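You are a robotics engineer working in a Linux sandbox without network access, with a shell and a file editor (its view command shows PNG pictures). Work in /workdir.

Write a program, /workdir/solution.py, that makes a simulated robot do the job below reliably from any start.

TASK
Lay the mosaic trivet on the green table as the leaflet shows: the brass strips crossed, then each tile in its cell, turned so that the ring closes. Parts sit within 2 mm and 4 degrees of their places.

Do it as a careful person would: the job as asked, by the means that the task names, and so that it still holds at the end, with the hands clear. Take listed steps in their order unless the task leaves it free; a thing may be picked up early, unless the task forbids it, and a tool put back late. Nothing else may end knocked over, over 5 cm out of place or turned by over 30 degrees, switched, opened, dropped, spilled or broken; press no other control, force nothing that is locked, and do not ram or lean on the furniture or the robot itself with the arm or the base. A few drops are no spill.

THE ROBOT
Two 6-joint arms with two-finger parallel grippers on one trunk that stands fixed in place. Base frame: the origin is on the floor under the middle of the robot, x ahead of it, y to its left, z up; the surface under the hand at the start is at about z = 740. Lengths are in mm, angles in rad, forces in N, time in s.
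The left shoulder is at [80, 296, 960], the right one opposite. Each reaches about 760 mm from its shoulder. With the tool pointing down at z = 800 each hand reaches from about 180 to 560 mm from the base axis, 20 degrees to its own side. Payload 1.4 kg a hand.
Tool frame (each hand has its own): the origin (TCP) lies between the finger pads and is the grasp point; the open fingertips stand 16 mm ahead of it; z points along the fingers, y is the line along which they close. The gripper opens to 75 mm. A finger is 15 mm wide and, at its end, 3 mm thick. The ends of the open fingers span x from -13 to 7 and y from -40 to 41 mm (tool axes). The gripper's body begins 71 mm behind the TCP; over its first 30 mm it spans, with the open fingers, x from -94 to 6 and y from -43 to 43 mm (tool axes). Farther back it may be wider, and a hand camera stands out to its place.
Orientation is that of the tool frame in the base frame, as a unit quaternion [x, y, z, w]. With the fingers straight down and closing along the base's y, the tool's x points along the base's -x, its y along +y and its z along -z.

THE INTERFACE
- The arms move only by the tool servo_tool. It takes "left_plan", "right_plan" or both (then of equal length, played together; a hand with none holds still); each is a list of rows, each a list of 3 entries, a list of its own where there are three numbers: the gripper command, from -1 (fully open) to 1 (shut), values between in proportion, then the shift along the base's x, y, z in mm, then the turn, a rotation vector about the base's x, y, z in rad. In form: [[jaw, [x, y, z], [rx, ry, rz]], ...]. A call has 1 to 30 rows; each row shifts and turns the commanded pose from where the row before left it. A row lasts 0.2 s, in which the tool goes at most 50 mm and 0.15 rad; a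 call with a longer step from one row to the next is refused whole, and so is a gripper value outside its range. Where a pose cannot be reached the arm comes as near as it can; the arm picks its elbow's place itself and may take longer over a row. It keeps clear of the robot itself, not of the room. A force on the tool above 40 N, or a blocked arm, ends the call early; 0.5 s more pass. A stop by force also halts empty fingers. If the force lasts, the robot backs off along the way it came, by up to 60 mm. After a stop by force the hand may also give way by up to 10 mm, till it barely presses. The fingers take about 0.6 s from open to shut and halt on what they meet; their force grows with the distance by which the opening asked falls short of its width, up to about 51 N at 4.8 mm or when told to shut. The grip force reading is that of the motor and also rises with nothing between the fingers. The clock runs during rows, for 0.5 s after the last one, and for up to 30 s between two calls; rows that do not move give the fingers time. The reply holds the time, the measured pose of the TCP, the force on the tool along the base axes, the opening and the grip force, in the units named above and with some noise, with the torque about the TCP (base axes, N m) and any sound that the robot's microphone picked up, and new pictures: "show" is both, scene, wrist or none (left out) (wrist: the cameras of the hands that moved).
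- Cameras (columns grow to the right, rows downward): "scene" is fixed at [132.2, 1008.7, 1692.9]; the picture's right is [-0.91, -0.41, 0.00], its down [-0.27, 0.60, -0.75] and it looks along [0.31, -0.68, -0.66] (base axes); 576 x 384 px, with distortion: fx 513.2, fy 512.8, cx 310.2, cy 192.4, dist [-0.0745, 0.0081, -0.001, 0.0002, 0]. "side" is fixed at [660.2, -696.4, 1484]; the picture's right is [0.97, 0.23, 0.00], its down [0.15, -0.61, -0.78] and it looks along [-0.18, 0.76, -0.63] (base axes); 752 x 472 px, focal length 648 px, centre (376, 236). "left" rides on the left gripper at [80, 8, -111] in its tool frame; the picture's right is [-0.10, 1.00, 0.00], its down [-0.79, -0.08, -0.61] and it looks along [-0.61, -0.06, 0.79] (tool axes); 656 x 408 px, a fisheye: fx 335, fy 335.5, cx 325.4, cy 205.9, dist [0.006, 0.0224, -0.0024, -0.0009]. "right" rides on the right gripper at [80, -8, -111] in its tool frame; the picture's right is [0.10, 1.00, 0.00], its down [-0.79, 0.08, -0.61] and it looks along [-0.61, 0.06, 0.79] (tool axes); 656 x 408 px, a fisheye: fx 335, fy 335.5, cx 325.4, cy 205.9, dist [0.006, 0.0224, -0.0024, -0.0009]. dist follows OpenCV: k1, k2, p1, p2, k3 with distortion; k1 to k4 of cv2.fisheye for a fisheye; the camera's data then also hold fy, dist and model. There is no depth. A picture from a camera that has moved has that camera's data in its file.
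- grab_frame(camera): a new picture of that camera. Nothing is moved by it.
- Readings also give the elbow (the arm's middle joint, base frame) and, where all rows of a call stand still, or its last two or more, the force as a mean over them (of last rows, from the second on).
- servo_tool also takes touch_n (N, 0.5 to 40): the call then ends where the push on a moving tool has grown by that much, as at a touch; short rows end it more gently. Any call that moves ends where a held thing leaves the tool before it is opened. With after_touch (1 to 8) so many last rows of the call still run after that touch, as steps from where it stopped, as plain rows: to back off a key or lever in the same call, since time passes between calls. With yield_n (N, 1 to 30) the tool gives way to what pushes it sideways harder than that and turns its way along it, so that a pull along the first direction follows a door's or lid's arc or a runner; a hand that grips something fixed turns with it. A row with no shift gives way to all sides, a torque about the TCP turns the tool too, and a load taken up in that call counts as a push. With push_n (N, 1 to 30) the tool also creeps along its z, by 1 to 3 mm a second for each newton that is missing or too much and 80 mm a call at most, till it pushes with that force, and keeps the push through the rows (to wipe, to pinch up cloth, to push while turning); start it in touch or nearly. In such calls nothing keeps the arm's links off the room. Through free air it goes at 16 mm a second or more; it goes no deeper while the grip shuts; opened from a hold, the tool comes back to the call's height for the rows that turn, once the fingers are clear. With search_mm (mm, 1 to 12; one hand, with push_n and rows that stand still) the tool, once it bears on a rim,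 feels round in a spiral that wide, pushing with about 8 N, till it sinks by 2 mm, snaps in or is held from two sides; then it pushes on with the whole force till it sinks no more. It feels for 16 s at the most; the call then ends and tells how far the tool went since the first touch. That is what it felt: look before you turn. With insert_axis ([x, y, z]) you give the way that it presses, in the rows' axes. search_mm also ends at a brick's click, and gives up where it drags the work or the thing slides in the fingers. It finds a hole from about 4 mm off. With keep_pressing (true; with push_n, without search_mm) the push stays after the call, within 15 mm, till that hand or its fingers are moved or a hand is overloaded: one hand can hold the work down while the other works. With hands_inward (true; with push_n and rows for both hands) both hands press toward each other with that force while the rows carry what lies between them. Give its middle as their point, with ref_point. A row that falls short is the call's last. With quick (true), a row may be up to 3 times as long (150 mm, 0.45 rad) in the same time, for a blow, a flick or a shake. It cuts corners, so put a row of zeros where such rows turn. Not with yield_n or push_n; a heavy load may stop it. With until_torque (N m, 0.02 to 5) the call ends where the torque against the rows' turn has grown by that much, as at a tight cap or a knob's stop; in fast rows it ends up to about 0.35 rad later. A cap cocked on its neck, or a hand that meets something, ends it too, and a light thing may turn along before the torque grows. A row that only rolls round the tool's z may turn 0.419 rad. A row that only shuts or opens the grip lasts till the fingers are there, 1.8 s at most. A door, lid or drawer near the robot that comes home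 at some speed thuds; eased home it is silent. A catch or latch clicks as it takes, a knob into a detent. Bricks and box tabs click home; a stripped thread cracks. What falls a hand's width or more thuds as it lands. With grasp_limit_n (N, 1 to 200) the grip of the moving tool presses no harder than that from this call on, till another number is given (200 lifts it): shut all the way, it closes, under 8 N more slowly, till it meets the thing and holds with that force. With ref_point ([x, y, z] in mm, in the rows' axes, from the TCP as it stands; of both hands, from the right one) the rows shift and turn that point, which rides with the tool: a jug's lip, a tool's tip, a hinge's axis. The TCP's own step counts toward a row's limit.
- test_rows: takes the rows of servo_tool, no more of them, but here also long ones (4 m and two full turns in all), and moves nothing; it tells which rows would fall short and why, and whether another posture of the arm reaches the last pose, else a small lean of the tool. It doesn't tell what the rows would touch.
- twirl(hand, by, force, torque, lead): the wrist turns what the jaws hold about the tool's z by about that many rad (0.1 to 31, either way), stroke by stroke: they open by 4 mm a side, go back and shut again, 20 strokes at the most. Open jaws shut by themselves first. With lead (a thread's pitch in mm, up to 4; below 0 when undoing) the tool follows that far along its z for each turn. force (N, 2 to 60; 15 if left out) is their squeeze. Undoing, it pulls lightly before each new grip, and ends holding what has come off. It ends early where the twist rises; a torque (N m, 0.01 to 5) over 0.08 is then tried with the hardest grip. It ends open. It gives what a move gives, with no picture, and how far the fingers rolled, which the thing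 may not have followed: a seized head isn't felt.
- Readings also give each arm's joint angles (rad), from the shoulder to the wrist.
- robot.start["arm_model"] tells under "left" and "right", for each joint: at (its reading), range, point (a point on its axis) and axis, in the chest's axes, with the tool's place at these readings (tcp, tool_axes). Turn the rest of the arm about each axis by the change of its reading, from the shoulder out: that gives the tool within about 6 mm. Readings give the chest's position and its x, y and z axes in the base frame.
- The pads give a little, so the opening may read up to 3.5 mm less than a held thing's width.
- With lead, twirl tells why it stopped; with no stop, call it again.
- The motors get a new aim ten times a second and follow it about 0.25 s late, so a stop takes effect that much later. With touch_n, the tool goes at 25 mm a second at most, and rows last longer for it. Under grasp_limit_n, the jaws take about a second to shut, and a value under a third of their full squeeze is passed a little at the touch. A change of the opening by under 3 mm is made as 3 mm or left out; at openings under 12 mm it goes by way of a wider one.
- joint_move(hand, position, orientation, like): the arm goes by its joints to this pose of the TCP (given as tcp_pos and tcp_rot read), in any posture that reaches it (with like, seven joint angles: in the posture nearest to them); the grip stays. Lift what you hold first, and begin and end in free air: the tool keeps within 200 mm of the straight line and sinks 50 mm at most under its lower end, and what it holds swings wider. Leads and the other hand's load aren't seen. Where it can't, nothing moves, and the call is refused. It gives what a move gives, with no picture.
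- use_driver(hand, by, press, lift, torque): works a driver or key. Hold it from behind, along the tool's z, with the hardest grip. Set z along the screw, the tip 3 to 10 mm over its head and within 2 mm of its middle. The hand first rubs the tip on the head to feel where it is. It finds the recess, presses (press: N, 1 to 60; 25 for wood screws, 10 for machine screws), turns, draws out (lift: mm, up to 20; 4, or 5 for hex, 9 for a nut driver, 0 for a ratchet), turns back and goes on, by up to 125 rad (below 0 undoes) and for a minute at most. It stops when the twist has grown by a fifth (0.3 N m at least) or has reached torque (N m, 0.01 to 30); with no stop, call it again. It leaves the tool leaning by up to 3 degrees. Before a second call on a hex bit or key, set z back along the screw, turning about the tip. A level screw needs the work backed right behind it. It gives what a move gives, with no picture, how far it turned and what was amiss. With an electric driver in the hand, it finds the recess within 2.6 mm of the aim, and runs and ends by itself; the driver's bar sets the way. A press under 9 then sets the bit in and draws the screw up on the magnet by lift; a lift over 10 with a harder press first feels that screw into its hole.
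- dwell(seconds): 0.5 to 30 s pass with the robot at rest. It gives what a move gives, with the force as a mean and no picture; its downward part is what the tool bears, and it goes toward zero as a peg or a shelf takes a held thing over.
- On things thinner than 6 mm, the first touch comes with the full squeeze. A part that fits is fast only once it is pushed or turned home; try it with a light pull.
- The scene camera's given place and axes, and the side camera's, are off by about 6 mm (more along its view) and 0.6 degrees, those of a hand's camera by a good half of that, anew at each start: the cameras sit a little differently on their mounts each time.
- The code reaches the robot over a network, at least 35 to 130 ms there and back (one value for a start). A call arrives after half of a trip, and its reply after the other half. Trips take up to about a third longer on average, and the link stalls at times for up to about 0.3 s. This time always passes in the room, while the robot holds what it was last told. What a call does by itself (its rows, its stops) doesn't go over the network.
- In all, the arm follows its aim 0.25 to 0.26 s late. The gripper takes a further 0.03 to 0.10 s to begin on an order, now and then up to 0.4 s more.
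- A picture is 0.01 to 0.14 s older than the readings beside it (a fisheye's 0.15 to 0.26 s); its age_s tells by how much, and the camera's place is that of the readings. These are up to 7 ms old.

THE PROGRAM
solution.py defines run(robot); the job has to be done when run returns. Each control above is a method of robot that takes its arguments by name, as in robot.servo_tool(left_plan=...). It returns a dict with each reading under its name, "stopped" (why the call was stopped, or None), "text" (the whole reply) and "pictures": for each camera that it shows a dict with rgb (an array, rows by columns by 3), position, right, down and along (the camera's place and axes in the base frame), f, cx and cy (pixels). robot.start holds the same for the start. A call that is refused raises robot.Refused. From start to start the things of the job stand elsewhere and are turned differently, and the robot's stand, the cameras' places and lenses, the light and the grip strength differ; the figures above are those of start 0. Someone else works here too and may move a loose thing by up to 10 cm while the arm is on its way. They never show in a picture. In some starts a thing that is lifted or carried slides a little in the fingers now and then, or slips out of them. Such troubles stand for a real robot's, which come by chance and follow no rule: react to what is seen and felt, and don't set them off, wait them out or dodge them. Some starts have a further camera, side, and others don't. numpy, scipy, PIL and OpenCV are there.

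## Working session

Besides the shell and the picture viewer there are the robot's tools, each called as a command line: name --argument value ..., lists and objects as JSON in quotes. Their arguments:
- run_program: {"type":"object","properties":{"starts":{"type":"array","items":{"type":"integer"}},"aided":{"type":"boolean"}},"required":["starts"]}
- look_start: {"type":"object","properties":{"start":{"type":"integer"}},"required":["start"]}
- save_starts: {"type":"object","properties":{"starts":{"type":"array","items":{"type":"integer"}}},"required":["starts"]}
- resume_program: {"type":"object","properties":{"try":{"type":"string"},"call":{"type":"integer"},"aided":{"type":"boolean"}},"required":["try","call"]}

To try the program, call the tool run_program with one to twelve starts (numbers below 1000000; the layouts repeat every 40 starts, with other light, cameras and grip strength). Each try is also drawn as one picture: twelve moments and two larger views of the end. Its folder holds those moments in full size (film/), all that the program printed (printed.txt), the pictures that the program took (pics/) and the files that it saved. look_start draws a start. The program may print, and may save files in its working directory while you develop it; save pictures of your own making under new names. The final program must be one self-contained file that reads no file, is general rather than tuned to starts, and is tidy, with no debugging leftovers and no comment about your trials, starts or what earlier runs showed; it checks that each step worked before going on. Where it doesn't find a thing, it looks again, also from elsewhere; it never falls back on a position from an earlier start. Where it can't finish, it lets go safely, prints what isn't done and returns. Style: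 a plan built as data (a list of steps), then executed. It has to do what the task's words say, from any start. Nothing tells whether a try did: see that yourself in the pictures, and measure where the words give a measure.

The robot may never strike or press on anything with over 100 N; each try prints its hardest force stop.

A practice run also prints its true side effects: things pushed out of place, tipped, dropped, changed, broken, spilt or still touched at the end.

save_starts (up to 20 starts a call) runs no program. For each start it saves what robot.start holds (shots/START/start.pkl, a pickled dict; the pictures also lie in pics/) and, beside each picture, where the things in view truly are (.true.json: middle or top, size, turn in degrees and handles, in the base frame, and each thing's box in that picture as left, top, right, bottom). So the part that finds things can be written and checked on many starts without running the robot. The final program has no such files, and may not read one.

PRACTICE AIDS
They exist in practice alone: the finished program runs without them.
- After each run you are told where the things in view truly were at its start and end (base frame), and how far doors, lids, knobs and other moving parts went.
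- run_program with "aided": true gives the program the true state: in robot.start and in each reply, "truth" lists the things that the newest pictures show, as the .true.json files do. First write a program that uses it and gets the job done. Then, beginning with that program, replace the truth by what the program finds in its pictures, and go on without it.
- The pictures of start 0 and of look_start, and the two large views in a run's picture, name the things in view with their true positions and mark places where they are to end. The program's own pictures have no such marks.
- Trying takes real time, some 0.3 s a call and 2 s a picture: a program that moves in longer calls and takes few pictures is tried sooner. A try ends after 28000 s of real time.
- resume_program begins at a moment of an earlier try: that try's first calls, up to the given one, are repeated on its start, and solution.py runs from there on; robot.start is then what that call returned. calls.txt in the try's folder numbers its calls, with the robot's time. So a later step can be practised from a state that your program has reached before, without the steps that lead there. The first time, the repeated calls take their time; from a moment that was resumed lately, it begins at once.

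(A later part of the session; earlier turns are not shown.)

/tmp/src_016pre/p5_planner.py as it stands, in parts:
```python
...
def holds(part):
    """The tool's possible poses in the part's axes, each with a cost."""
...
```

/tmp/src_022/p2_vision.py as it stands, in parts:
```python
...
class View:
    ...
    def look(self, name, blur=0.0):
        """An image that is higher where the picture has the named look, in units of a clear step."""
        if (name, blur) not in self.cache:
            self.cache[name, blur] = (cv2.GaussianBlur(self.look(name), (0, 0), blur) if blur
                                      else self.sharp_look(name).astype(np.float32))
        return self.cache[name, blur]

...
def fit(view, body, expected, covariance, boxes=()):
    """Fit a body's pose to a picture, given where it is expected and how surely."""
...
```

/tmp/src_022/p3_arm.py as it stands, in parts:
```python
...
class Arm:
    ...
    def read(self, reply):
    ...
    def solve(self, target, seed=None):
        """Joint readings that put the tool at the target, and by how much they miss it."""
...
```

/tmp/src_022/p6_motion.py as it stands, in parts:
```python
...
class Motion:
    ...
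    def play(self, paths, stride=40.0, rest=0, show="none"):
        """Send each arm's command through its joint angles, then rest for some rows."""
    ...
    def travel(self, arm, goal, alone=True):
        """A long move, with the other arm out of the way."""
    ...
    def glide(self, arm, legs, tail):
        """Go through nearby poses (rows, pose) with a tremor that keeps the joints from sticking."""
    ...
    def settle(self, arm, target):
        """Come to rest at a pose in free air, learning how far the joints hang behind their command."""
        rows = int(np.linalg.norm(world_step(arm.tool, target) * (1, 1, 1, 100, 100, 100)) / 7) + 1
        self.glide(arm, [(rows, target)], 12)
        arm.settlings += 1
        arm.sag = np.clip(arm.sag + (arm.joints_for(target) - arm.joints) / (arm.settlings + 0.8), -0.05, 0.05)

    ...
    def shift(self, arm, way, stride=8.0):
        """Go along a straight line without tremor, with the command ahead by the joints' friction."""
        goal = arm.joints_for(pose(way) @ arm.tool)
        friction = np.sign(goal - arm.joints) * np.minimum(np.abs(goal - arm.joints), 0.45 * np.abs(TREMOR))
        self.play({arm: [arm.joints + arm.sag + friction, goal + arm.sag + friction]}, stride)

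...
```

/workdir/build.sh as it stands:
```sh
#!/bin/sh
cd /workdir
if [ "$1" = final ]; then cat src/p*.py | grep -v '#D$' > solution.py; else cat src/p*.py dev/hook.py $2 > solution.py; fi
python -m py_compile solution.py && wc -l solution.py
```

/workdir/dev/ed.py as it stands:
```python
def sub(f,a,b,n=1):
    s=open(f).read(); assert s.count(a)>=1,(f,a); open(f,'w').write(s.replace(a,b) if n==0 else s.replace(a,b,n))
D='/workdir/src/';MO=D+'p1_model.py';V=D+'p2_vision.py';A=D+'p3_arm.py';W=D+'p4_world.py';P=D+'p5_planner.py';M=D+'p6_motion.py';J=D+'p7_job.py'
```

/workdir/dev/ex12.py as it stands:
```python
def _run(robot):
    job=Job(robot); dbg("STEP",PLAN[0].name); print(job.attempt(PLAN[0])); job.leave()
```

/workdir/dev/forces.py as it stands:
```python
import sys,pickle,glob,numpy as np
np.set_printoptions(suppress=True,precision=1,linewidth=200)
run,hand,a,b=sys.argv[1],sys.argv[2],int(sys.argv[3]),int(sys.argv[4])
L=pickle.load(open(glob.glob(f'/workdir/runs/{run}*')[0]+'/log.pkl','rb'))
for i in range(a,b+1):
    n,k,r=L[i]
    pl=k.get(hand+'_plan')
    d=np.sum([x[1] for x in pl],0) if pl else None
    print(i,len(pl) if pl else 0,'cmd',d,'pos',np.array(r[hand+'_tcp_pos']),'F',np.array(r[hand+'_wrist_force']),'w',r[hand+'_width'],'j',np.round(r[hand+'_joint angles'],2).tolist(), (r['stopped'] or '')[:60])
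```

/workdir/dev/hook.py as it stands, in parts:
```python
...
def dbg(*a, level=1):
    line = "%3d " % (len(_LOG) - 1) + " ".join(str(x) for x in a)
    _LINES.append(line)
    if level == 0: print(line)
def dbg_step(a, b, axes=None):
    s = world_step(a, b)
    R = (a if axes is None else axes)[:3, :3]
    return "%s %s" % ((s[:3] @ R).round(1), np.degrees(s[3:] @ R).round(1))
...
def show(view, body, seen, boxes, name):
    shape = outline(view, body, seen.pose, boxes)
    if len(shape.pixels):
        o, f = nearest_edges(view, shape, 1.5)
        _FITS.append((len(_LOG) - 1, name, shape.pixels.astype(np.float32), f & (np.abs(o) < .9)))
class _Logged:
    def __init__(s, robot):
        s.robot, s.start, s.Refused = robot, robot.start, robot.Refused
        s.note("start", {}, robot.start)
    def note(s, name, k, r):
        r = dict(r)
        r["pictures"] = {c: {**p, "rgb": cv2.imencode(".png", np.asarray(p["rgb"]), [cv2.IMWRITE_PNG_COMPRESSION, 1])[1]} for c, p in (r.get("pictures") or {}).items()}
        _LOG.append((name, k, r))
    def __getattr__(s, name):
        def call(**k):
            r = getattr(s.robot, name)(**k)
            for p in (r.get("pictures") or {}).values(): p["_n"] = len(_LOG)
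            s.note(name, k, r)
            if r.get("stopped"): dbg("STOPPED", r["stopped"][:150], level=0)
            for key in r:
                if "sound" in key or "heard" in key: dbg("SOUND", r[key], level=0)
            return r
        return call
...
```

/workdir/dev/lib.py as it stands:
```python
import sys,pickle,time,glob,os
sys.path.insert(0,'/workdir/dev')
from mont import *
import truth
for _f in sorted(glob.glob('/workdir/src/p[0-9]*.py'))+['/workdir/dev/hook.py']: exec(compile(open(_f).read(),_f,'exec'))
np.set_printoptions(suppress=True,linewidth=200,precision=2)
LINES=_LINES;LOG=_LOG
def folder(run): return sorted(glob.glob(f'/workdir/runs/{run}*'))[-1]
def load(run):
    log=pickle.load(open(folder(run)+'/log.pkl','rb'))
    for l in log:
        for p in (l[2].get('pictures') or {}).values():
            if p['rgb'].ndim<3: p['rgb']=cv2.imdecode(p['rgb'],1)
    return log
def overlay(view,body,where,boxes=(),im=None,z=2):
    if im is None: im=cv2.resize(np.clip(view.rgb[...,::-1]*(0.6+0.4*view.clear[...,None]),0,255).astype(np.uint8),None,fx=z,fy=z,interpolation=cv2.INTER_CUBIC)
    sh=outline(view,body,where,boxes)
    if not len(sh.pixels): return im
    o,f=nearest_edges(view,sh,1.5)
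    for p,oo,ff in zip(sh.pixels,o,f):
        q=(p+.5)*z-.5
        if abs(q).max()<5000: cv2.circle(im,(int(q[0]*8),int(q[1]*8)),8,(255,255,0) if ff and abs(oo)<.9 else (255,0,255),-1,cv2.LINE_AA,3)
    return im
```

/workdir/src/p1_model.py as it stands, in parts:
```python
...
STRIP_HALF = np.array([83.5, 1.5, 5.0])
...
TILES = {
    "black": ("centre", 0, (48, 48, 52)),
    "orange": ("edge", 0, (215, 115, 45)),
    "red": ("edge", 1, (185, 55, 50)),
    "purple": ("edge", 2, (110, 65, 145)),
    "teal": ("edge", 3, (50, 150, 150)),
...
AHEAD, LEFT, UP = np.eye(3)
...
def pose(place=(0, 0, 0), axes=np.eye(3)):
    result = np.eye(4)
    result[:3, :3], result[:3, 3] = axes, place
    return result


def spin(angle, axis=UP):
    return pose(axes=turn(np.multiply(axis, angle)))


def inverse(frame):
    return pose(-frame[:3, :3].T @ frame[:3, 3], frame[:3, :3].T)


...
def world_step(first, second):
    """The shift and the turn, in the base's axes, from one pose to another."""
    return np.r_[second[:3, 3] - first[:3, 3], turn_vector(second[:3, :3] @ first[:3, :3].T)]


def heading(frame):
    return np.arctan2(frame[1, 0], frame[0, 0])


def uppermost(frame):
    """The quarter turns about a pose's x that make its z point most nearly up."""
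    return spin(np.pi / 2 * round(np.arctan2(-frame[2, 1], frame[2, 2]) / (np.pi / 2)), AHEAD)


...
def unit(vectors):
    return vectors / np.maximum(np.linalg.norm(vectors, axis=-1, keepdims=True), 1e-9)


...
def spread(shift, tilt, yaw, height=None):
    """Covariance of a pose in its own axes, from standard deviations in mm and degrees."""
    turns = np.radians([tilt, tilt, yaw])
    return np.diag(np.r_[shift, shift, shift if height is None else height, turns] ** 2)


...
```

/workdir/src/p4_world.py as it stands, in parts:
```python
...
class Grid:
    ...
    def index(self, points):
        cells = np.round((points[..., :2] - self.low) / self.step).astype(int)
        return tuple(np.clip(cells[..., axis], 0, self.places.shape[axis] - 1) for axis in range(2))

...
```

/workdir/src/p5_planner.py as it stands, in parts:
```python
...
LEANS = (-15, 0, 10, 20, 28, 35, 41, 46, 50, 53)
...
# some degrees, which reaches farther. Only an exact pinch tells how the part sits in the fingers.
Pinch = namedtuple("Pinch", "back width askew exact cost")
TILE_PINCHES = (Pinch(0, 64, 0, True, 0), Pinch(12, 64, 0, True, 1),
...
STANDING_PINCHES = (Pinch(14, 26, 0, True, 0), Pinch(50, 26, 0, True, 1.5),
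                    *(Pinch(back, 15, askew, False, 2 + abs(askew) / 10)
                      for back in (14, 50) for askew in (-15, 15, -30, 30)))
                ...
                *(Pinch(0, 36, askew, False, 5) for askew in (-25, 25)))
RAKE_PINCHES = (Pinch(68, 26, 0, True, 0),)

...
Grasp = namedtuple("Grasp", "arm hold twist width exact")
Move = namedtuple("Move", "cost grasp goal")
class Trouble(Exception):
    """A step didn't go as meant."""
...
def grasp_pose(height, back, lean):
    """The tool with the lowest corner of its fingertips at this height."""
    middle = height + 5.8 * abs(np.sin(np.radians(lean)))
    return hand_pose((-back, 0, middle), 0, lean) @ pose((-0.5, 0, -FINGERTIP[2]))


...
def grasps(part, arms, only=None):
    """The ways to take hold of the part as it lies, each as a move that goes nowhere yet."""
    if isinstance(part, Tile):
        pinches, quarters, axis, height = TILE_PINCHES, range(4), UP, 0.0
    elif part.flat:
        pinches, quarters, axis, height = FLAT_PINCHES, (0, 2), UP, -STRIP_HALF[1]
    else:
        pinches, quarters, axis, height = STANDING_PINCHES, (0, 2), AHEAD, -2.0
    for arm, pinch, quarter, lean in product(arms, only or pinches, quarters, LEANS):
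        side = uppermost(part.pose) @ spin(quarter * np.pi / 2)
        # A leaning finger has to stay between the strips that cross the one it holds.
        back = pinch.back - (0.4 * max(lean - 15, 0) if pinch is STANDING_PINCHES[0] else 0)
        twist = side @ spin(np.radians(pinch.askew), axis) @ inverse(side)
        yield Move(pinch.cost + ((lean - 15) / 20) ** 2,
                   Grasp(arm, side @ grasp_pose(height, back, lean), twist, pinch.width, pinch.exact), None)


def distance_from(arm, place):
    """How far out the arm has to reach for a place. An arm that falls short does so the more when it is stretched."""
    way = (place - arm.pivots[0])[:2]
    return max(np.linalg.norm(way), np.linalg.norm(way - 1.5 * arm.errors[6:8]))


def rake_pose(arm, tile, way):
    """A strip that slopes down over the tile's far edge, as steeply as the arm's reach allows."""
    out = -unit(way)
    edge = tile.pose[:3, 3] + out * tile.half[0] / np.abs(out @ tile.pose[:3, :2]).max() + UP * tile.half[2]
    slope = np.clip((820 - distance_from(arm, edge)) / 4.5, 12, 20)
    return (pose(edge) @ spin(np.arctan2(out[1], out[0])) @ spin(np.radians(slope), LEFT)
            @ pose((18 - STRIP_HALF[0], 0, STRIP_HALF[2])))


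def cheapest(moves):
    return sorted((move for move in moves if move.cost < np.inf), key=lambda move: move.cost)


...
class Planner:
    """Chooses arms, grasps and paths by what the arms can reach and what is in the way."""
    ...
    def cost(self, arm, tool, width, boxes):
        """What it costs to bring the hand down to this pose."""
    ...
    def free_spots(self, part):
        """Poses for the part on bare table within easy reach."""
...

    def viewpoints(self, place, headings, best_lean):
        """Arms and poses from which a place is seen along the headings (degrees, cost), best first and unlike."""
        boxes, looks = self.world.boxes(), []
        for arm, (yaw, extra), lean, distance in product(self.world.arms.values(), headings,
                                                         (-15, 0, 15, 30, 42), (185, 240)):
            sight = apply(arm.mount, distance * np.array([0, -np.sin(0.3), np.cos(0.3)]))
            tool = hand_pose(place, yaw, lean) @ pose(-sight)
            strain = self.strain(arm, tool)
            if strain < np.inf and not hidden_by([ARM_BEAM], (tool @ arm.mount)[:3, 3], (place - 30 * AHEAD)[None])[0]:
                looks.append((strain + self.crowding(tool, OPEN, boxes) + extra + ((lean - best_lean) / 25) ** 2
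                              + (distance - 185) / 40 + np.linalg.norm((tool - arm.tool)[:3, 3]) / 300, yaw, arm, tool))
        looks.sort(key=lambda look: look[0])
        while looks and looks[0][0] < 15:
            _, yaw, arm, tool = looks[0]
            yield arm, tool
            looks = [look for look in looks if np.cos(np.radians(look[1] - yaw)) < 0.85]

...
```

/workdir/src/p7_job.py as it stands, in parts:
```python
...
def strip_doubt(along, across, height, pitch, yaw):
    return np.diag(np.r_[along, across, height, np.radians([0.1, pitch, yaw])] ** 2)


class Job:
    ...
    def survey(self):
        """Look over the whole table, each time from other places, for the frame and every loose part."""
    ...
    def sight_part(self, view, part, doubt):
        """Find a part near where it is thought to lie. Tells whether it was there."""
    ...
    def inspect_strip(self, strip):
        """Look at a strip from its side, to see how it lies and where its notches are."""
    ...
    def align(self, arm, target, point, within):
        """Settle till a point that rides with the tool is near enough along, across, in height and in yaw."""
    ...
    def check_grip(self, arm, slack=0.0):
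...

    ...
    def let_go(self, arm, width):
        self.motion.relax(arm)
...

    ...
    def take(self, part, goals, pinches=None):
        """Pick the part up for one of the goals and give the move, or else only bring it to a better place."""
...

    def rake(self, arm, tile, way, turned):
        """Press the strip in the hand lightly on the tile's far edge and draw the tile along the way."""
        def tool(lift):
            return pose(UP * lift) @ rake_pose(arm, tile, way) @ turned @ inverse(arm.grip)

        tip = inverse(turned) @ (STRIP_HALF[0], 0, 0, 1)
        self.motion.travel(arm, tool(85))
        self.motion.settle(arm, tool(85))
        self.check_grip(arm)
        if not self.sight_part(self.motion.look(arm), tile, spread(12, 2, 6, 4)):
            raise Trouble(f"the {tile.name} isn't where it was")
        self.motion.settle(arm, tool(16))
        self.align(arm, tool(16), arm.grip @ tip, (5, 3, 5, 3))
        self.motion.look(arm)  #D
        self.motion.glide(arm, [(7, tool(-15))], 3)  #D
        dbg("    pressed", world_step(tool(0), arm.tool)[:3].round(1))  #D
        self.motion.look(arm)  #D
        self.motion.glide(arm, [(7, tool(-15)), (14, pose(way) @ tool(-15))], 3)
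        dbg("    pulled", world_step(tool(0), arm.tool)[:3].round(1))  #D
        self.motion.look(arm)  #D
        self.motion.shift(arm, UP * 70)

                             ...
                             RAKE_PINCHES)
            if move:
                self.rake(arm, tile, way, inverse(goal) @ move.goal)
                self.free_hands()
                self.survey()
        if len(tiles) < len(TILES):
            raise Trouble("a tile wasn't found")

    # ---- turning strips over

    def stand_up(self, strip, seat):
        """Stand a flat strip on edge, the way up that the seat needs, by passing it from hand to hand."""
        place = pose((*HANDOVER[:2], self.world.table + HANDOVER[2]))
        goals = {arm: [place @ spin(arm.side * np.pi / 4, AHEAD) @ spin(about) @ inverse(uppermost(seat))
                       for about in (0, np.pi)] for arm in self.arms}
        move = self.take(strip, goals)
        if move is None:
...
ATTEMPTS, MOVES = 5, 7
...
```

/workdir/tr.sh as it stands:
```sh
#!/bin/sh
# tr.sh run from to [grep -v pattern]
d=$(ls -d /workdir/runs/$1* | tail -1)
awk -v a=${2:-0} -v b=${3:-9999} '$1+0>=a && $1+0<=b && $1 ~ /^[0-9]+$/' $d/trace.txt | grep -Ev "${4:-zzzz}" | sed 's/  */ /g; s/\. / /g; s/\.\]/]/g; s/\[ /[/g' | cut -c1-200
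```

run_program --starts '[6,15,26,7]' --aided true

```text
start 6: the program ran to its end; ended at 932 s after 324 calls; force stops 0; side effects: none; picture: runs/023_start6/film.png
truly, at the start (base frame, mm): brass strip middle [478.0, -158.0, 745.0], turned -8.0 degrees; brass strip middle [492.0, -235.0, 753.0], turned -1.0 degrees; brass strip middle [491.0, -271.0, 753.0], turned -1.0 degrees; brass strip middle [491.0, -307.0, 753.0], turned -1.0 degrees; blue mosaic tile middle [699.0, -256.0, 746.0], turned 0.0 degrees; orange mosaic tile middle [784.0, 232.0, 746.0], turned -141.0 degrees; green mosaic tile middle [368.0, -62.0, 746.0], turned 79.0 degrees; red mosaic tile middle [713.0, -353.0, 746.0], turned 6.0 degrees; black mosaic tile middle [462.0, 99.0, 746.0], turned 140.0 degrees; teal mosaic tile middle [363.0, 198.0, 746.0], turned 0.0 degrees; yellow mosaic tile middle [623.0, -214.0, 746.0], turned 161.0 degrees; purple mosaic tile middle [518.0, 246.0, 746.0], turned -165.0 degrees; brown mosaic tile middle [583.0, 121.0, 746.0], turned -23.0 degrees; amber carafe middle [470.0, -430.0, 774.0], turned -90.0 degrees; walnut ring middle [510.0, -554.0, 745.0], turned -86.0 degrees; grounds glass middle [565.0, -430.0, 774.0], turned -90.0 degrees
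truly, at the end (base frame, mm): brass strip middle [306.0, -250.0, 745.0], turned -91.0 degrees; brass strip middle [279.0, -134.0, 745.0], turned 89.0 degrees; brass strip middle [491.0, -273.0, 753.0], turned -1.0 degrees; brass strip middle [491.0, -309.0, 753.0], turned -1.0 degrees; blue mosaic tile middle [699.0, -256.0, 746.0], turned 0.0 degrees; orange mosaic tile middle [784.0, 232.0, 746.0], turned -142.0 degrees; green mosaic tile middle [368.0, -62.0, 746.0], turned 79.0 degrees; red mosaic tile middle [713.0, -353.0, 746.0], turned 6.0 degrees; black mosaic tile middle [462.0, 99.0, 746.0], turned 140.0 degrees; teal mosaic tile middle [363.0, 198.0, 746.0], turned 0.0 degrees; yellow mosaic tile middle [623.0, -214.0, 746.0], turned 161.0 degrees; purple mosaic tile middle [518.0, 246.0, 746.0], turned -165.0 degrees; brown mosaic tile middle [583.0, 121.0, 746.0], turned -23.0 degrees; amber carafe middle [470.0, -430.0, 774.0], turned -90.0 degrees; strip holder middle [492.0, -255.0, 747.0], turned -91.0 degrees; grounds glass middle [565.0, -430.0, 774.0], turned -90.0 degrees
True
calls 325 pictures 161 cpu 190

start 15: the program ran to its end; ended at 870 s after 291 calls; force stops 0; side effects: none; picture: runs/023_start15/film.png
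truly, at the start (base frame, mm): brass strip middle [523.0, -222.0, 753.0], turned 12.0 degrees; brass strip middle [349.0, -49.0, 745.0], turned 135.0 degrees; brass strip middle [538.0, -292.0, 753.0], turned 12.0 degrees; brass strip middle [546.0, -327.0, 753.0], turned 12.0 degrees; blue mosaic tile middle [684.0, -241.0, 746.0], turned 148.0 degrees; orange mosaic tile middle [761.0, 191.0, 746.0], turned -76.0 degrees; green mosaic tile middle [413.0, 172.0, 746.0], turned 3.0 degrees; red mosaic tile middle [559.0, -403.0, 746.0], turned -72.0 degrees; black mosaic tile middle [371.0, 94.0, 746.0], turned 76.0 degrees; teal mosaic tile middle [671.0, 200.0, 746.0], turned 62.0 degrees; yellow mosaic tile middle [678.0, -403.0, 746.0], turned -164.0 degrees; purple mosaic tile middle [680.0, 43.0, 746.0], turned 11.0 degrees; brown mosaic tile middle [531.0, 46.0, 746.0], turned 162.0 degrees; amber carafe middle [470.0, -480.0, 774.0], turned -90.0 degrees; walnut ring middle [510.0, -604.0, 745.0], turned -86.0 degrees; grounds glass middle [565.0, -480.0, 774.0], turned -90.0 degrees
truly, at the end (base frame, mm): brass strip middle [523.0, -222.0, 753.0], turned 12.0 degrees; brass strip middle [266.0, -61.0, 745.0], turned 90.0 degrees; brass strip middle [538.0, -292.0, 753.0], turned 12.0 degrees; brass strip middle [546.0, -327.0, 753.0], turned 12.0 degrees; blue mosaic tile middle [684.0, -241.0, 746.0], turned 148.0 degrees; orange mosaic tile middle [760.0, 191.0, 746.0], turned -76.0 degrees; green mosaic tile middle [413.0, 172.0, 746.0], turned 3.0 degrees; red mosaic tile middle [559.0, -403.0, 746.0], turned -72.0 degrees; black mosaic tile middle [371.0, 94.0, 746.0], turned 76.0 degrees; teal mosaic tile middle [671.0, 200.0, 746.0], turned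 62.0 degrees; yellow mosaic tile middle [678.0, -403.0, 746.0], turned -164.0 degrees; purple mosaic tile middle [680.0, 43.0, 746.0], turned 11.0 degrees; brown mosaic tile middle [531.0, 46.0, 746.0], turned 162.0 degrees; amber carafe middle [470.0, -480.0, 774.0], turned -90.0 degrees; strip holder middle [535.0, -274.0, 747.0], turned -78.0 degrees; grounds glass middle [565.0, -480.0, 774.0], turned -90.0 degrees
True
calls 292 pictures 141 cpu 183

start 26: the program ran to its end; ended at 1054 s after 351 calls; force stops 0; side effects: none; picture: runs/023_start26/film.png
truly, at the start (base frame, mm): brass strip middle [481.0, -185.0, 753.0], turned 0.0 degrees; brass strip middle [259.0, -72.0, 745.0], turned 74.0 degrees; brass strip middle [481.0, -257.0, 753.0], turned 0.0 degrees; brass strip middle [480.0, -293.0, 753.0], turned 0.0 degrees; blue mosaic tile middle [647.0, -163.0, 746.0], turned -96.0 degrees; orange mosaic tile middle [517.0, 240.0, 746.0], turned 0.0 degrees; green mosaic tile middle [410.0, 215.0, 746.0], turned 6.0 degrees; red mosaic tile middle [647.0, -297.0, 746.0], turned -28.0 degrees; black mosaic tile middle [544.0, 315.0, 746.0], turned 33.0 degrees; teal mosaic tile middle [752.0, 282.0, 746.0], turned -175.0 degrees; yellow mosaic tile middle [657.0, -56.0, 746.0], turned 154.0 degrees; purple mosaic tile middle [636.0, 172.0, 746.0], turned -160.0 degrees; brown mosaic tile middle [327.0, 145.0, 746.0], turned 110.0 degrees; amber carafe middle [420.0, -380.0, 774.0], turned -90.0 degrees; walnut ring middle [460.0, -504.0, 745.0], turned -86.0 degrees; grounds glass middle [515.0, -380.0, 774.0], turned -90.0 degrees
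truly, at the end (base frame, mm): brass strip middle [481.0, -185.0, 753.0], turned 0.0 degrees; brass strip middle [301.0, -181.0, 745.0], turned 91.0 degrees; brass strip middle [481.0, -257.0, 753.0], turned 0.0 degrees; brass strip middle [480.0, -293.0, 753.0], turned 0.0 degrees; blue mosaic tile middle [647.0, -163.0, 746.0], turned -96.0 degrees; orange mosaic tile middle [517.0, 240.0, 746.0], turned 0.0 degrees; green mosaic tile middle [410.0, 215.0, 746.0], turned 6.0 degrees; red mosaic tile middle [647.0, -297.0, 746.0], turned -28.0 degrees; black mosaic tile middle [544.0, 315.0, 746.0], turned 33.0 degrees; teal mosaic tile middle [751.0, 282.0, 746.0], turned -175.0 degrees; yellow mosaic tile middle [657.0, -56.0, 746.0], turned 154.0 degrees; purple mosaic tile middle [636.0, 172.0, 746.0], turned -160.0 degrees; brown mosaic tile middle [327.0, 145.0, 746.0], turned 110.0 degrees; trivet frame middle [505.0, 10.0, 751.0], turned -90.0 degrees; strip holder middle [481.0, -239.0, 747.0], turned -90.0 degrees
True
calls 352 pictures 181 cpu 230

start 7: the program ran to its end; ended at 846 s after 293 calls; force stops 0; side effects: none; picture: runs/023_start7/film.png
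truly, at the start (base frame, mm): brass strip middle [503.0, -210.0, 745.0], turned -175.0 degrees; brass strip middle [498.0, -419.0, 745.0], turned -3.0 degrees; brass strip middle [457.0, -334.0, 753.0], turned -1.0 degrees; brass strip middle [456.0, -370.0, 753.0], turned -1.0 degrees; blue mosaic tile middle [717.0, -267.0, 746.0], turned 1.0 degrees; orange mosaic tile middle [631.0, 96.0, 746.0], turned 42.0 degrees; green mosaic tile middle [479.0, 180.0, 746.0], turned -23.0 degrees; red mosaic tile middle [631.0, -287.0, 746.0], turned 5.0 degrees; black mosaic tile middle [353.0, -71.0, 746.0], turned 48.0 degrees; teal mosaic tile middle [711.0, -33.0, 746.0], turned -87.0 degrees; yellow mosaic tile middle [709.0, -190.0, 746.0], turned -173.0 degrees; purple mosaic tile middle [391.0, 78.0, 746.0], turned -150.0 degrees; brown mosaic tile middle [507.0, 79.0, 746.0], turned 102.0 degrees; strip holder middle [457.0, -316.0, 747.0], turned -91.0 degrees; trivet frame middle [554.0, -90.0, 751.0], turned -90.0 degrees; amber carafe middle [470.0, -480.0, 774.0], turned -90.0 degrees
truly, at the end (base frame, mm): brass strip middle [272.0, -123.0, 745.0], turned -90.0 degrees; brass strip middle [498.0, -419.0, 745.0], turned -3.0 degrees; brass strip middle [457.0, -334.0, 753.0], turned -1.0 degrees; brass strip middle [456.0, -370.0, 753.0], turned -1.0 degrees; blue mosaic tile middle [717.0, -267.0, 746.0], turned 1.0 degrees; orange mosaic tile middle [631.0, 96.0, 746.0], turned 42.0 degrees; green mosaic tile middle [479.0, 180.0, 746.0], turned -23.0 degrees; red mosaic tile middle [631.0, -287.0, 746.0], turned 5.0 degrees; black mosaic tile middle [353.0, -71.0, 746.0], turned 48.0 degrees; teal mosaic tile middle [711.0, -33.0, 746.0], turned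 -87.0 degrees; yellow mosaic tile middle [709.0, -190.0, 746.0], turned -173.0 degrees; purple mosaic tile middle [391.0, 78.0, 746.0], turned -150.0 degrees; brown mosaic tile middle [507.0, 79.0, 746.0], turned 102.0 degrees; strip holder middle [457.0, -316.0, 747.0], turned -91.0 degrees; amber carafe middle [470.0, -480.0, 774.0], turned -90.0 degrees; grounds glass middle [565.0, -480.0, 774.0], turned -90.0 degrees
True
calls 294 pictures 143 cpu 167
```

```bash
cd /workdir; ./tr.sh 023_start26 0 75 'frame sup|strip\?'; for n in 6 15 7; do grep -E "pressed|pulled|TROUB" runs/023_start$n/trace.txt | head -6; done
```

```text
 0 STEP all tiles within reach
 16 frame 7 [481.6 9.1 752 ] -0.3352212956373059 [62.1 -0.8 -3.6 -5.4]
 16 strips [[487.0, -186.0, 752.0], [477.0, -296.0, 755.0], [259.0, -72.0, 750.0], [487.0, -267.0, 744.0]]
 16 tiles {'black': [548.0, 319.0, 746.0], 'orange': [520.0, 241.0, 745.0], 'red': [647.0, -306.0, 745.0], 'purple': [640.0, 175.0, 745.0], 'teal': [755.0, 288.0, 746.0], 'green': [414.0, 216.0, 745.0
 16 errors [array([-9., 3., -33., -72., -11., -22., -25., 1., -3]), array([-3., 12., 3., 3., 23., 75., -0., 0., 6])]
 16 pull teal tile left [-80 1 0]
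 19 side 0.99 0.93
 19 side sup 0.99 vis 1.00 notch 2.05 [254.2 -68.8 748 ] [0 0.3]
 19 move brass strip left cost 6.0 True lean 50 back 68 twist 0 from [254 -69] to [718 288]
 23 part sup 0.99 vis 1.00 [2 -9 -2.4] [0 -0.7 -0.5]
 25 glide [3 -3 6 -7 2 7] [-1.2 -0.2 0.2] [0 0 0 0 0 0]
 26 touch -3.0 [-3.2 -0.5 -3.1]
 27 part sup 0.77 vis 1.00 [-9.2 -0.4 -0.4] [0 0.4 0 ]
 27 align [-7.7 -3.5 -2.1 0 ]
 28 glide [-0 4 -4 6 1 -0] [-0.2 0.5 -1.1] [-2 2 -3 4 -1 -4]
 28 align [-0.5 -0.4 -1.1 0 ]
 29 width 1.6
 33 glide [-0 -5 12 3 -0 1] [-2.8 0.2 -1.9] [-1 0 -1 1 -1 -2]
 34 part sup 0.83 vis 1.00 [-8.2 3.5 1.1] [0.2 0.1 0.2]
 35 glide [2 5 -4 5 -1 -2] [-0.9 -1.2 -2.4] [-0 3 -8 -1 -1 -3]
 35 align [-1.2 -1.9 -3.5 -0.3]
 37 glide [-1 -8 -5 -12 4 -1] [5.3 1.4 7.7] [-1 1 -7 -3 -0 -2]
 37 pressed [5.3 1.4 -7.3]
 39 glide [0 -2 -4 -33 2 -1] [8.9 -0.1 6.4] [-1 1 -7 -3 -0 -2]
 39 pulled [-71.1 1.3 -8.6]
 44 glide [0 -7 -6 -18 -1 2] [4.2 -6 7.3] [-1 1 -3 -1 -0 -1]
 64 frame 7 [481.1 9.8 752.2] -0.35790632200639017 [50.6 -0.2 -3.7 -2.7]
 64 strips [[270.0, -176.0, 743.0], [476.0, -259.0, 755.0], [480.0, -188.0, 755.0], [478.0, -293.0, 745.0]]
 64 tiles {'black': [549.0, 320.0, 746.0], 'orange': [522.0, 244.0, 745.0], 'red': [647.0, -306.0, 745.0], 'purple': [640.0, 174.0, 745.0], 'teal': [757.0, 284.0, 746.0], 'green': [412.0, 216.0, 747.0
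 64 errors [array([-10., 2., -34., -69., -13., -23., -24., 1., -4]), array([-4., 11., 1., 9., 24., 74., 0., 1., 5])]
 64 pull teal tile left [-80 2 0]
 67 side 0.83 0.54
 67 side sup 0.83 vis 1.00 notch 0.97 [270.7 -173.9 747.1] [0.1 1.8]
 67 move brass strip left cost 4.2 True lean 50 back 68 twist 0 from [271 -174] to [720 285]
 71 part sup 1.00 vis 1.00 [3.6 4 1.3] [-0 0.3 -0.4]
 73 glide [0 -1 -3 4 -1 -3] [0.2 -0.5 0.6] [-0 0 -2 -1 -0 -0]
 74 touch -2.7 [0.1 -1.2 -2.7]
 75 part sup 0.66 vis 1.00 [6.7 0.6 0.4] [0 -0.5 0.5]
 75 align [-5.4 0 -2.7 -0.8]
 38     pressed [  4.3   0.3 -13. ]
 40     pulled [-78.8   7.7 -15. ]
105     pressed [ 3.3  0.2 -9.8]
107     pulled [-76.8   7.2 -12.5]
153     pressed [ 5.4  1.3 -7.4]
155     pulled [-81.3   7.6 -11.4]
 56     pressed [ 4.7 -0.2 -7.2]
 58     pulled [-75.8   9.7  -8.1]
102     pressed [ -0.3  -1.1 -11.9]
104     pulled [-83.5  10.4 -12.9]
167     pressed [ 2.4 -1.1 -8.3]
169     pulled [-81.1  10.7 -11.1]
 55     pressed [ 1.2 -2.4 -6. ]
 57     pulled [-53.8  27.4 -12.5]
102     pressed [ 2.7  0.2 -9.4]
104     pulled [-53.3  27.6 -13.7]
148     pressed [ 2.6 -0.3 -8.8]
150     pulled [-61.   31.6 -15.5]
```

```bash
cd /workdir; python dev/pics2.py 023s26:34,36,38,40 023s6:39,41 c=3 raw; python dev/forces.py 023_start26 left 33 42
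```

```text
33 13 cmd [-0.  0. -0.] pos [642.  285.  874.8] F [-0.2  0.8 -1.2] w 1.6 j [0.03, 1.06, 0.0, 0.69, 0.88, 1.58, 0.02] 
34 1 cmd [0 0 0] pos [642.  285.  874.8] F [-0.8 -0.5 -0.5] w 1.6 j [0.03, 1.06, 0.0, 0.69, 0.88, 1.58, 0.02] 
35 23 cmd [  7.1  -2.7 -72.2] pos [648.9 281.  801. ] F [-0.6  0.5 -0.5] w 1.6 j [0.04, 1.09, 0.0, 0.94, 0.56, 1.58, 0.02] 
36 1 cmd [0 0 0] pos [648.9 281.  801.1] F [-1.1  0.4 -0.8] w 1.6 j [0.04, 1.09, 0.0, 0.94, 0.56, 1.58, 0.02] 
37 10 cmd [ -0.1   0.4 -30.1] pos [655.  283.4 779.7] F [-0.6  0.1 -0.6] w 1.6 j [0.03, 1.12, 0.0, 0.98, 0.46, 1.59, 0.03] 
38 1 cmd [0 0 0] pos [654.9 283.  779.5] F [ 0.8 -0.1 -0.8] w 1.6 j [0.03, 1.12, 0.0, 0.98, 0.46, 1.59, 0.03] 
39 24 cmd [-81.8   2.1   0.7] pos [576.6 284.1 778.8] F [-0.4  0.4  1.1] w 1.6 j [0.03, 0.8, 0.0, 1.61, 0.13, 1.59, 0.03] 
40 1 cmd [0 0 0] pos [576.5 284.1 778.8] F [0.7 0.3 0.2] w 1.6 j [0.03, 0.8, 0.0, 1.61, 0.13, 1.59, 0.03] 
41 12 cmd [13.3 -0.3 83.5] pos [578.  284.7 845. ] F [ 0.4 -0.4 -1.1] w 1.6 j [0.03, 0.68, 0.0, 1.52, 0.34, 1.59, 0.03] 
42 30 cmd [-306.7 -366.7  -93.9] pos [276.7 -79.6 765.2] F [-0.6  0.   0.1] w 1.6 j [0.92, 0.62, 0.0, 2.11, -0.24, 1.1, -0.44] 
```

View /workdir/view/a.png

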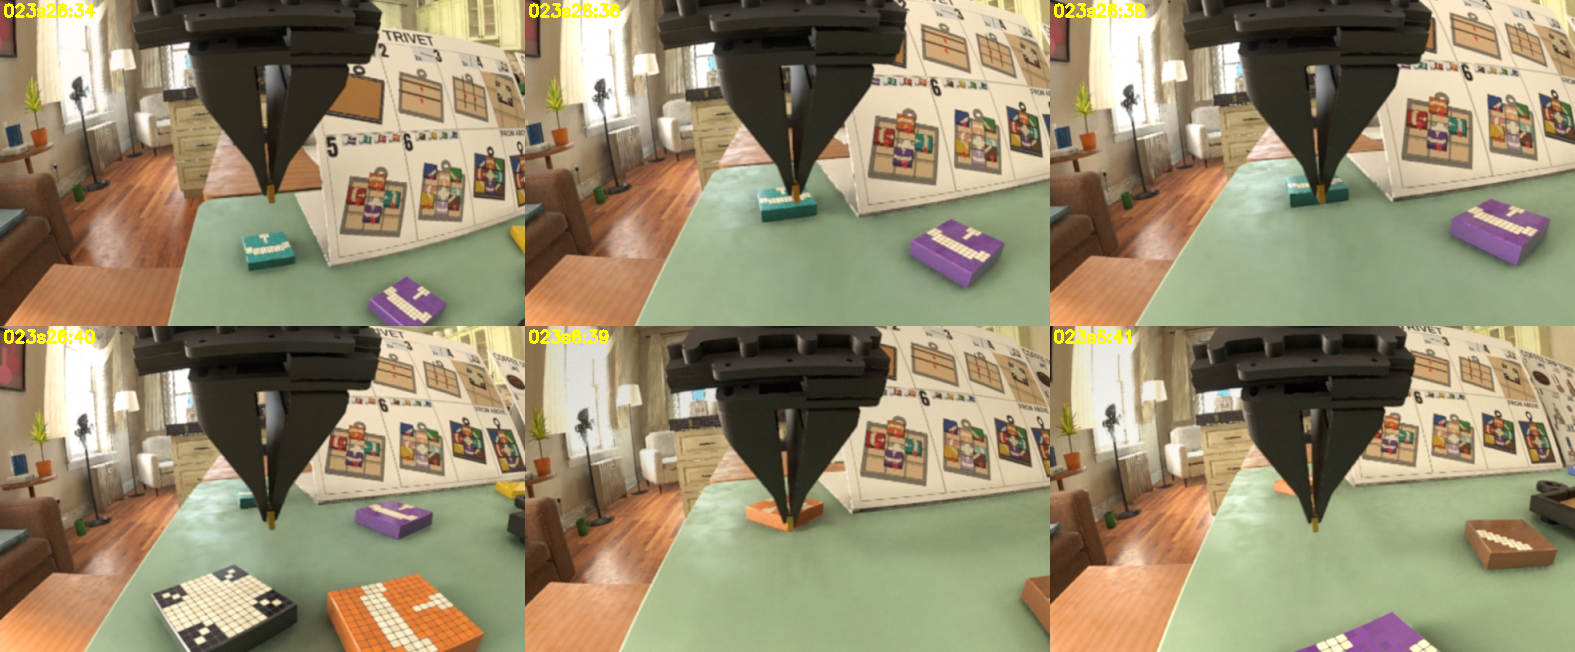

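```bash
cd /workdir; PYTHONPATH=dev python - <<'E'
from ed import *
sub(P,'''Pinch = namedtuple("Pinch", "back width askew exact cost")''','''Pinch = namedtuple("Pinch", "back width askew exact cost leans", defaults=[LEANS])''')
sub(P,'RAKE_PINCHES = (Pinch(68, 26, 0, True, 0),)','RAKE_PINCHES = (Pinch(66, 26, 0, True, 0, (35, 41)),)')
s=open(P).read()
a=s.index('    for arm, pinch, quarter, lean in product(arms, only');b=s.index('def distance_from(')
s=s[:a]+'''    for arm, pinch, quarter in product(arms, only or pinches, quarters):
        side = uppermost(part.pose) @ spin(quarter * np.pi / 2)
        twist = side @ spin(np.radians(pinch.askew), axis) @ inverse(side)
        for lean in pinch.leans:
            # A leaning finger has to stay between the strips that cross the one it holds.
            back = pinch.back - (0.4 * max(lean - 15, 0) if pinch is STANDING_PINCHES[0] else 0)
            yield Move(pinch.cost + ((lean - 15) / 20) ** 2,
                       Grasp(arm, side @ grasp_pose(height, back, lean), twist, pinch.width, pinch.exact), None)


'''+s[b:]
a=s.index('def rake_pose(');b=s.index('def cheapest(')
s=s[:a]+'''def grip_angle(grip):
    """How far the fingers lean when the strip that they hold is level."""
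    return np.degrees(np.arctan2(grip[2, 0], -grip[0, 0]) % (2 * np.pi))


def swung(grip, angle):
    """The grip after the strip has turned between the pads to this angle."""
    pads = np.array([0.5, 0, 11])
    return pose(pads) @ spin(np.radians(angle - grip_angle(grip)), LEFT) @ pose(-pads) @ grip


def sloping(foot, slope):
    """A strip that slopes down by so many degrees along the foot's x, and rests there on its end."""
    return foot @ spin(np.radians(slope), LEFT) @ pose(STRIP_HALF * (-1, 0, np.sign(90 - slope)))


def swing_poses(grip, foot, slopes, angle):
    """The tool's way while a strip that rests on its end goes from one slope to another and turns to the angle."""
    return [sloping(foot, slope) @ inverse(swung(grip, now))
            for slope, now in np.linspace((slopes[0], grip_angle(grip)), (slopes[1], angle), 7)]


'''+s[b:]
open(P,'w').write(s)
sub(P,'''    def viewpoints(self''','''    def swing_place(self, arm, slopes, angle):
        """A foot on bare table about which the arm can swing the strip that it holds."""
        boxes, best = self.world.boxes(), (np.inf, None)
        for spot in self.free_spots(arm.held):
            foot = spot @ pose(STRIP_HALF * (1, 0, -1))
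            tools = swing_poses(arm.grip, foot, slopes, angle)[::6]
            best = min(best, (sum(self.cost(arm, tool, 3, boxes) for tool in tools), foot), key=lambda pair: pair[0])
        if best[1] is None:
            raise Trouble("there is no room to swing the strip")
        return best[1]

    def viewpoints(self''')
s=open(J).read()
a=s.index('    def rake(self');b=s.index('    # ---- turning strips over')
s=s[:a]+'''    def swing(self, arm, slopes, angle, press):
        """Rest the end of the held strip on the table, and turn it between the pads to the angle."""
        arm.held.pose = pose(arm.tool[:3, 3])
        tools = swing_poses(arm.grip, self.planner.swing_place(arm, slopes, angle), slopes, angle)
        self.motion.travel(arm, pose(UP * 20) @ tools[0])
        shot(self, arm)  #D
        legs = [(4, pose(UP * -press) @ tool) for tool in tools]
        self.motion.glide(arm, legs, 3)
        dbg("    swung", dbg_step(tools[-1], arm.tool, np.eye(4)), arm.width)  #D
        shot(self, arm)  #D
        arm.grip = swung(arm.grip, angle)
        self.check_grip(arm)

    def rake(self, arm, tile, way):
        """Put the end of the held strip down behind the tile and draw the tile along the way."""
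        def tool(lift):
            out = -unit(way)
            behind = tile.pose[:3, 3] + out * (tile.half[0] / np.abs(out @ tile.pose[:3, :2]).max() + 22)
            foot = pose(behind + UP * (lift - tile.half[2])) @ spin(np.arctan2(out[1], out[0]))
            return sloping(foot, 50) @ inverse(arm.grip)

        self.motion.travel(arm, tool(60))
        self.motion.settle(arm, tool(60))
        self.check_grip(arm)
        view = self.motion.look(arm)
        seen = fit(view, arm.held, arm.tool @ arm.grip, strip_doubt(2, 0.5, 0.5, 4, 0.5))  #D
        show(view, arm.held, seen, (), "held")  #D
        dbg("    held sup %.2f vis %.2f" % (seen.support, seen.visible), dbg_step(arm.tool @ arm.grip, seen.pose))  #D
        if not self.sight_part(view, tile, spread(12, 2, 6, 4)):
            raise Trouble(f"the {tile.name} isn't where it was")
        self.motion.settle(arm, tool(22))
        self.align(arm, tool(22), arm.grip @ (STRIP_HALF[0], 0, 0, 1), (4, 3, 5, 3))
        self.motion.glide(arm, [(6, tool(-2))], 3)  #D
        dbg("    pressed", world_step(tool(0), arm.tool)[:3].round(1))  #D
        shot(self, arm)  #D
        self.motion.glide(arm, [(6, tool(-2)), (18, pose(way * 1.15) @ tool(-2))], 3)
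        dbg("    pulled", world_step(tool(0), arm.tool)[:3].round(1))  #D
        shot(self, arm)  #D
        self.motion.shift(arm, UP * 50 - unit(way) * 20)

    def gather_tiles(self, _):
        """See that every tile is found, and rake in those that lie too far out for the fingers."""
        for _ in range(MOVES):
            tiles = [tile for tile in self.world.tiles.values() if tile.pose is not None]
            tile, pull = next(((tile, pull) for tile in tiles if (pull := self.planner.pull(tile))), (None, None))
            if tile is None:
                break
            arm, way = pull
            dbg("  pull", tile.name, arm.hand, way.round())  #D
            strips = sorted(self.world.strips, key=lambda strip: (strip.flat, -arm.side * strip.pose[1, 3]))
            if not strips or strips[0].flat:
                raise Trouble("no standing strip was found")
            strip = strips[0]
            if not strip.inspected:
                self.inspect_strip(strip)
            if self.take(strip, {arm: self.planner.free_spots(strip)[:24]}, RAKE_PINCHES):
                arm.grip = arm.grip @ spin(np.pi * (arm.grip[2, 2] > 0), AHEAD)
                arm.grip = arm.grip @ spin(np.pi * (arm.grip[0, 0] > 0))
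                self.swing(arm, (100, 130), 103, 15)
                self.motion.shift(arm, UP * 45)
                self.rake(arm, tile, way)
                self.swing(arm, (60, 0), 30, 6)
                self.let_go(arm, 20)
                self.survey()
                return  #D
        if len(tiles) < len(TILES):
            raise Trouble("a tile wasn't found")

'''+s[b:]
open(J,'w').write(s)
sub('/workdir/dev/hook.py','class _Logged:','''def shot(job, arm):
    job.motion.play({arm: []}, rest=1, show="both")
class _Logged:''')
E
sed -i 's/job.attempt(PLAN\[0\])/job.survey(),job.gather_tiles(0)/' dev/ex12.py; ./build.sh dev dev/ex12.py
cat > dev/t33.py <<'E'
from lib import *
for n in sys.argv[1:]:
    W=pickle.load(open(f'/tmp/w{n}.pkl','rb'));P=Planner(W)
    arm=W.arms['left'];s=W.strips[0];arm.held=s;arm.grip=inverse(grasp_pose(-2,66,41));s.pose=pose((300,0,800))
    for slopes,angle in(((100,130),103),((60,0),30)):
        t0=time.time();foot=P.swing_place(arm,slopes,angle);T=swing_poses(arm.grip,foot,slopes,angle)
        print(n,foot[:3,3],'%.0f'%np.degrees(heading(foot)),'%.1fs'%(time.time()-t0),[(t[:3,3].round().tolist(),arm.solve(t)[0].round(2).tolist(),round(P.cost(arm,t,3,W.boxes()),1)) for t in T[::6]])
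        arm.grip=swung(arm.grip,angle)
    print(arm.limits)
E
cd dev; python t33.py 6 15 26
```

```text
2071 solution.py
6 [311.75  72.31 739.65] 60 1.2s [([330.0, 104.0, 895.0], [0.16, 0.7, 1.78, 1.17, 0.64, 0.89], np.float64(0.6)), ([364.0, 162.0, 866.0], [0.12, 0.52, 1.81, 0.99, 1.14, 1.07], np.float64(0.2))]
6 [ 270.   -323.5   739.65] -90 0.9s [([270.0, -249.0, 886.0], [1.16, 0.83, 1.16, 0.42, 1.3, -0.35], np.float64(0.1)), ([270.0, -166.0, 760.0], [1.12, 0.87, 1.52, 0.24, 1.35, -0.44], np.float64(0.0))]
[[-2.58 -1.54  0.4  -1.54  0.03 -2.06]
 [ 3.02  2.06  3.05  1.54  3.11  2.06]]
15 [ 346.75 -107.69  739.82] 60 1.1s [([365.0, -76.0, 895.0], [0.54, 0.92, 1.32, 0.93, 0.55, 1.58], np.float64(0.8)), ([399.0, -18.0, 866.0], [0.5, 0.86, 1.22, 1.12, 1.11, 1.54], np.float64(0.2))]
15 [ 270.   -263.5   739.82] -90 0.9s [([270.0, -189.0, 886.0], [1.08, 0.64, 1.49, 0.37, 1.25, -0.38], np.float64(0.1)), ([270.0, -106.0, 760.0], [1.03, 0.74, 1.78, 0.21, 1.31, -0.49], np.float64(0.8))]
[[-2.58 -1.54  0.4  -1.54  0.03 -2.06]
 [ 3.02  2.06  3.05  1.54  3.11  2.06]]
26 [346.75 -47.69 739.84] 60 1.0s [([365.0, -16.0, 895.0], [0.41, 0.92, 1.34, 1.2, 0.57, 1.35], np.float64(0.7)), ([399.0, 42.0, 866.0], [0.37, 0.81, 1.31, 1.2, 1.12, 1.41], np.float64(0.2))]
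26 [ 270.   -323.5   739.84] -90 0.9s [([270.0, -249.0, 886.0], [1.12, 0.88, 1.07, 0.59, 1.28, -0.33], np.float64(0.1)), ([270.0, -166.0, 760.0], [1.07, 0.91, 1.46, 0.41, 1.34, -0.43], np.float64(0.0))]
[[-2.58 -1.54  0.4  -1.54  0.03 -2.06]
 [ 3.02  2.06  3.05  1.54  3.11  2.06]]
```

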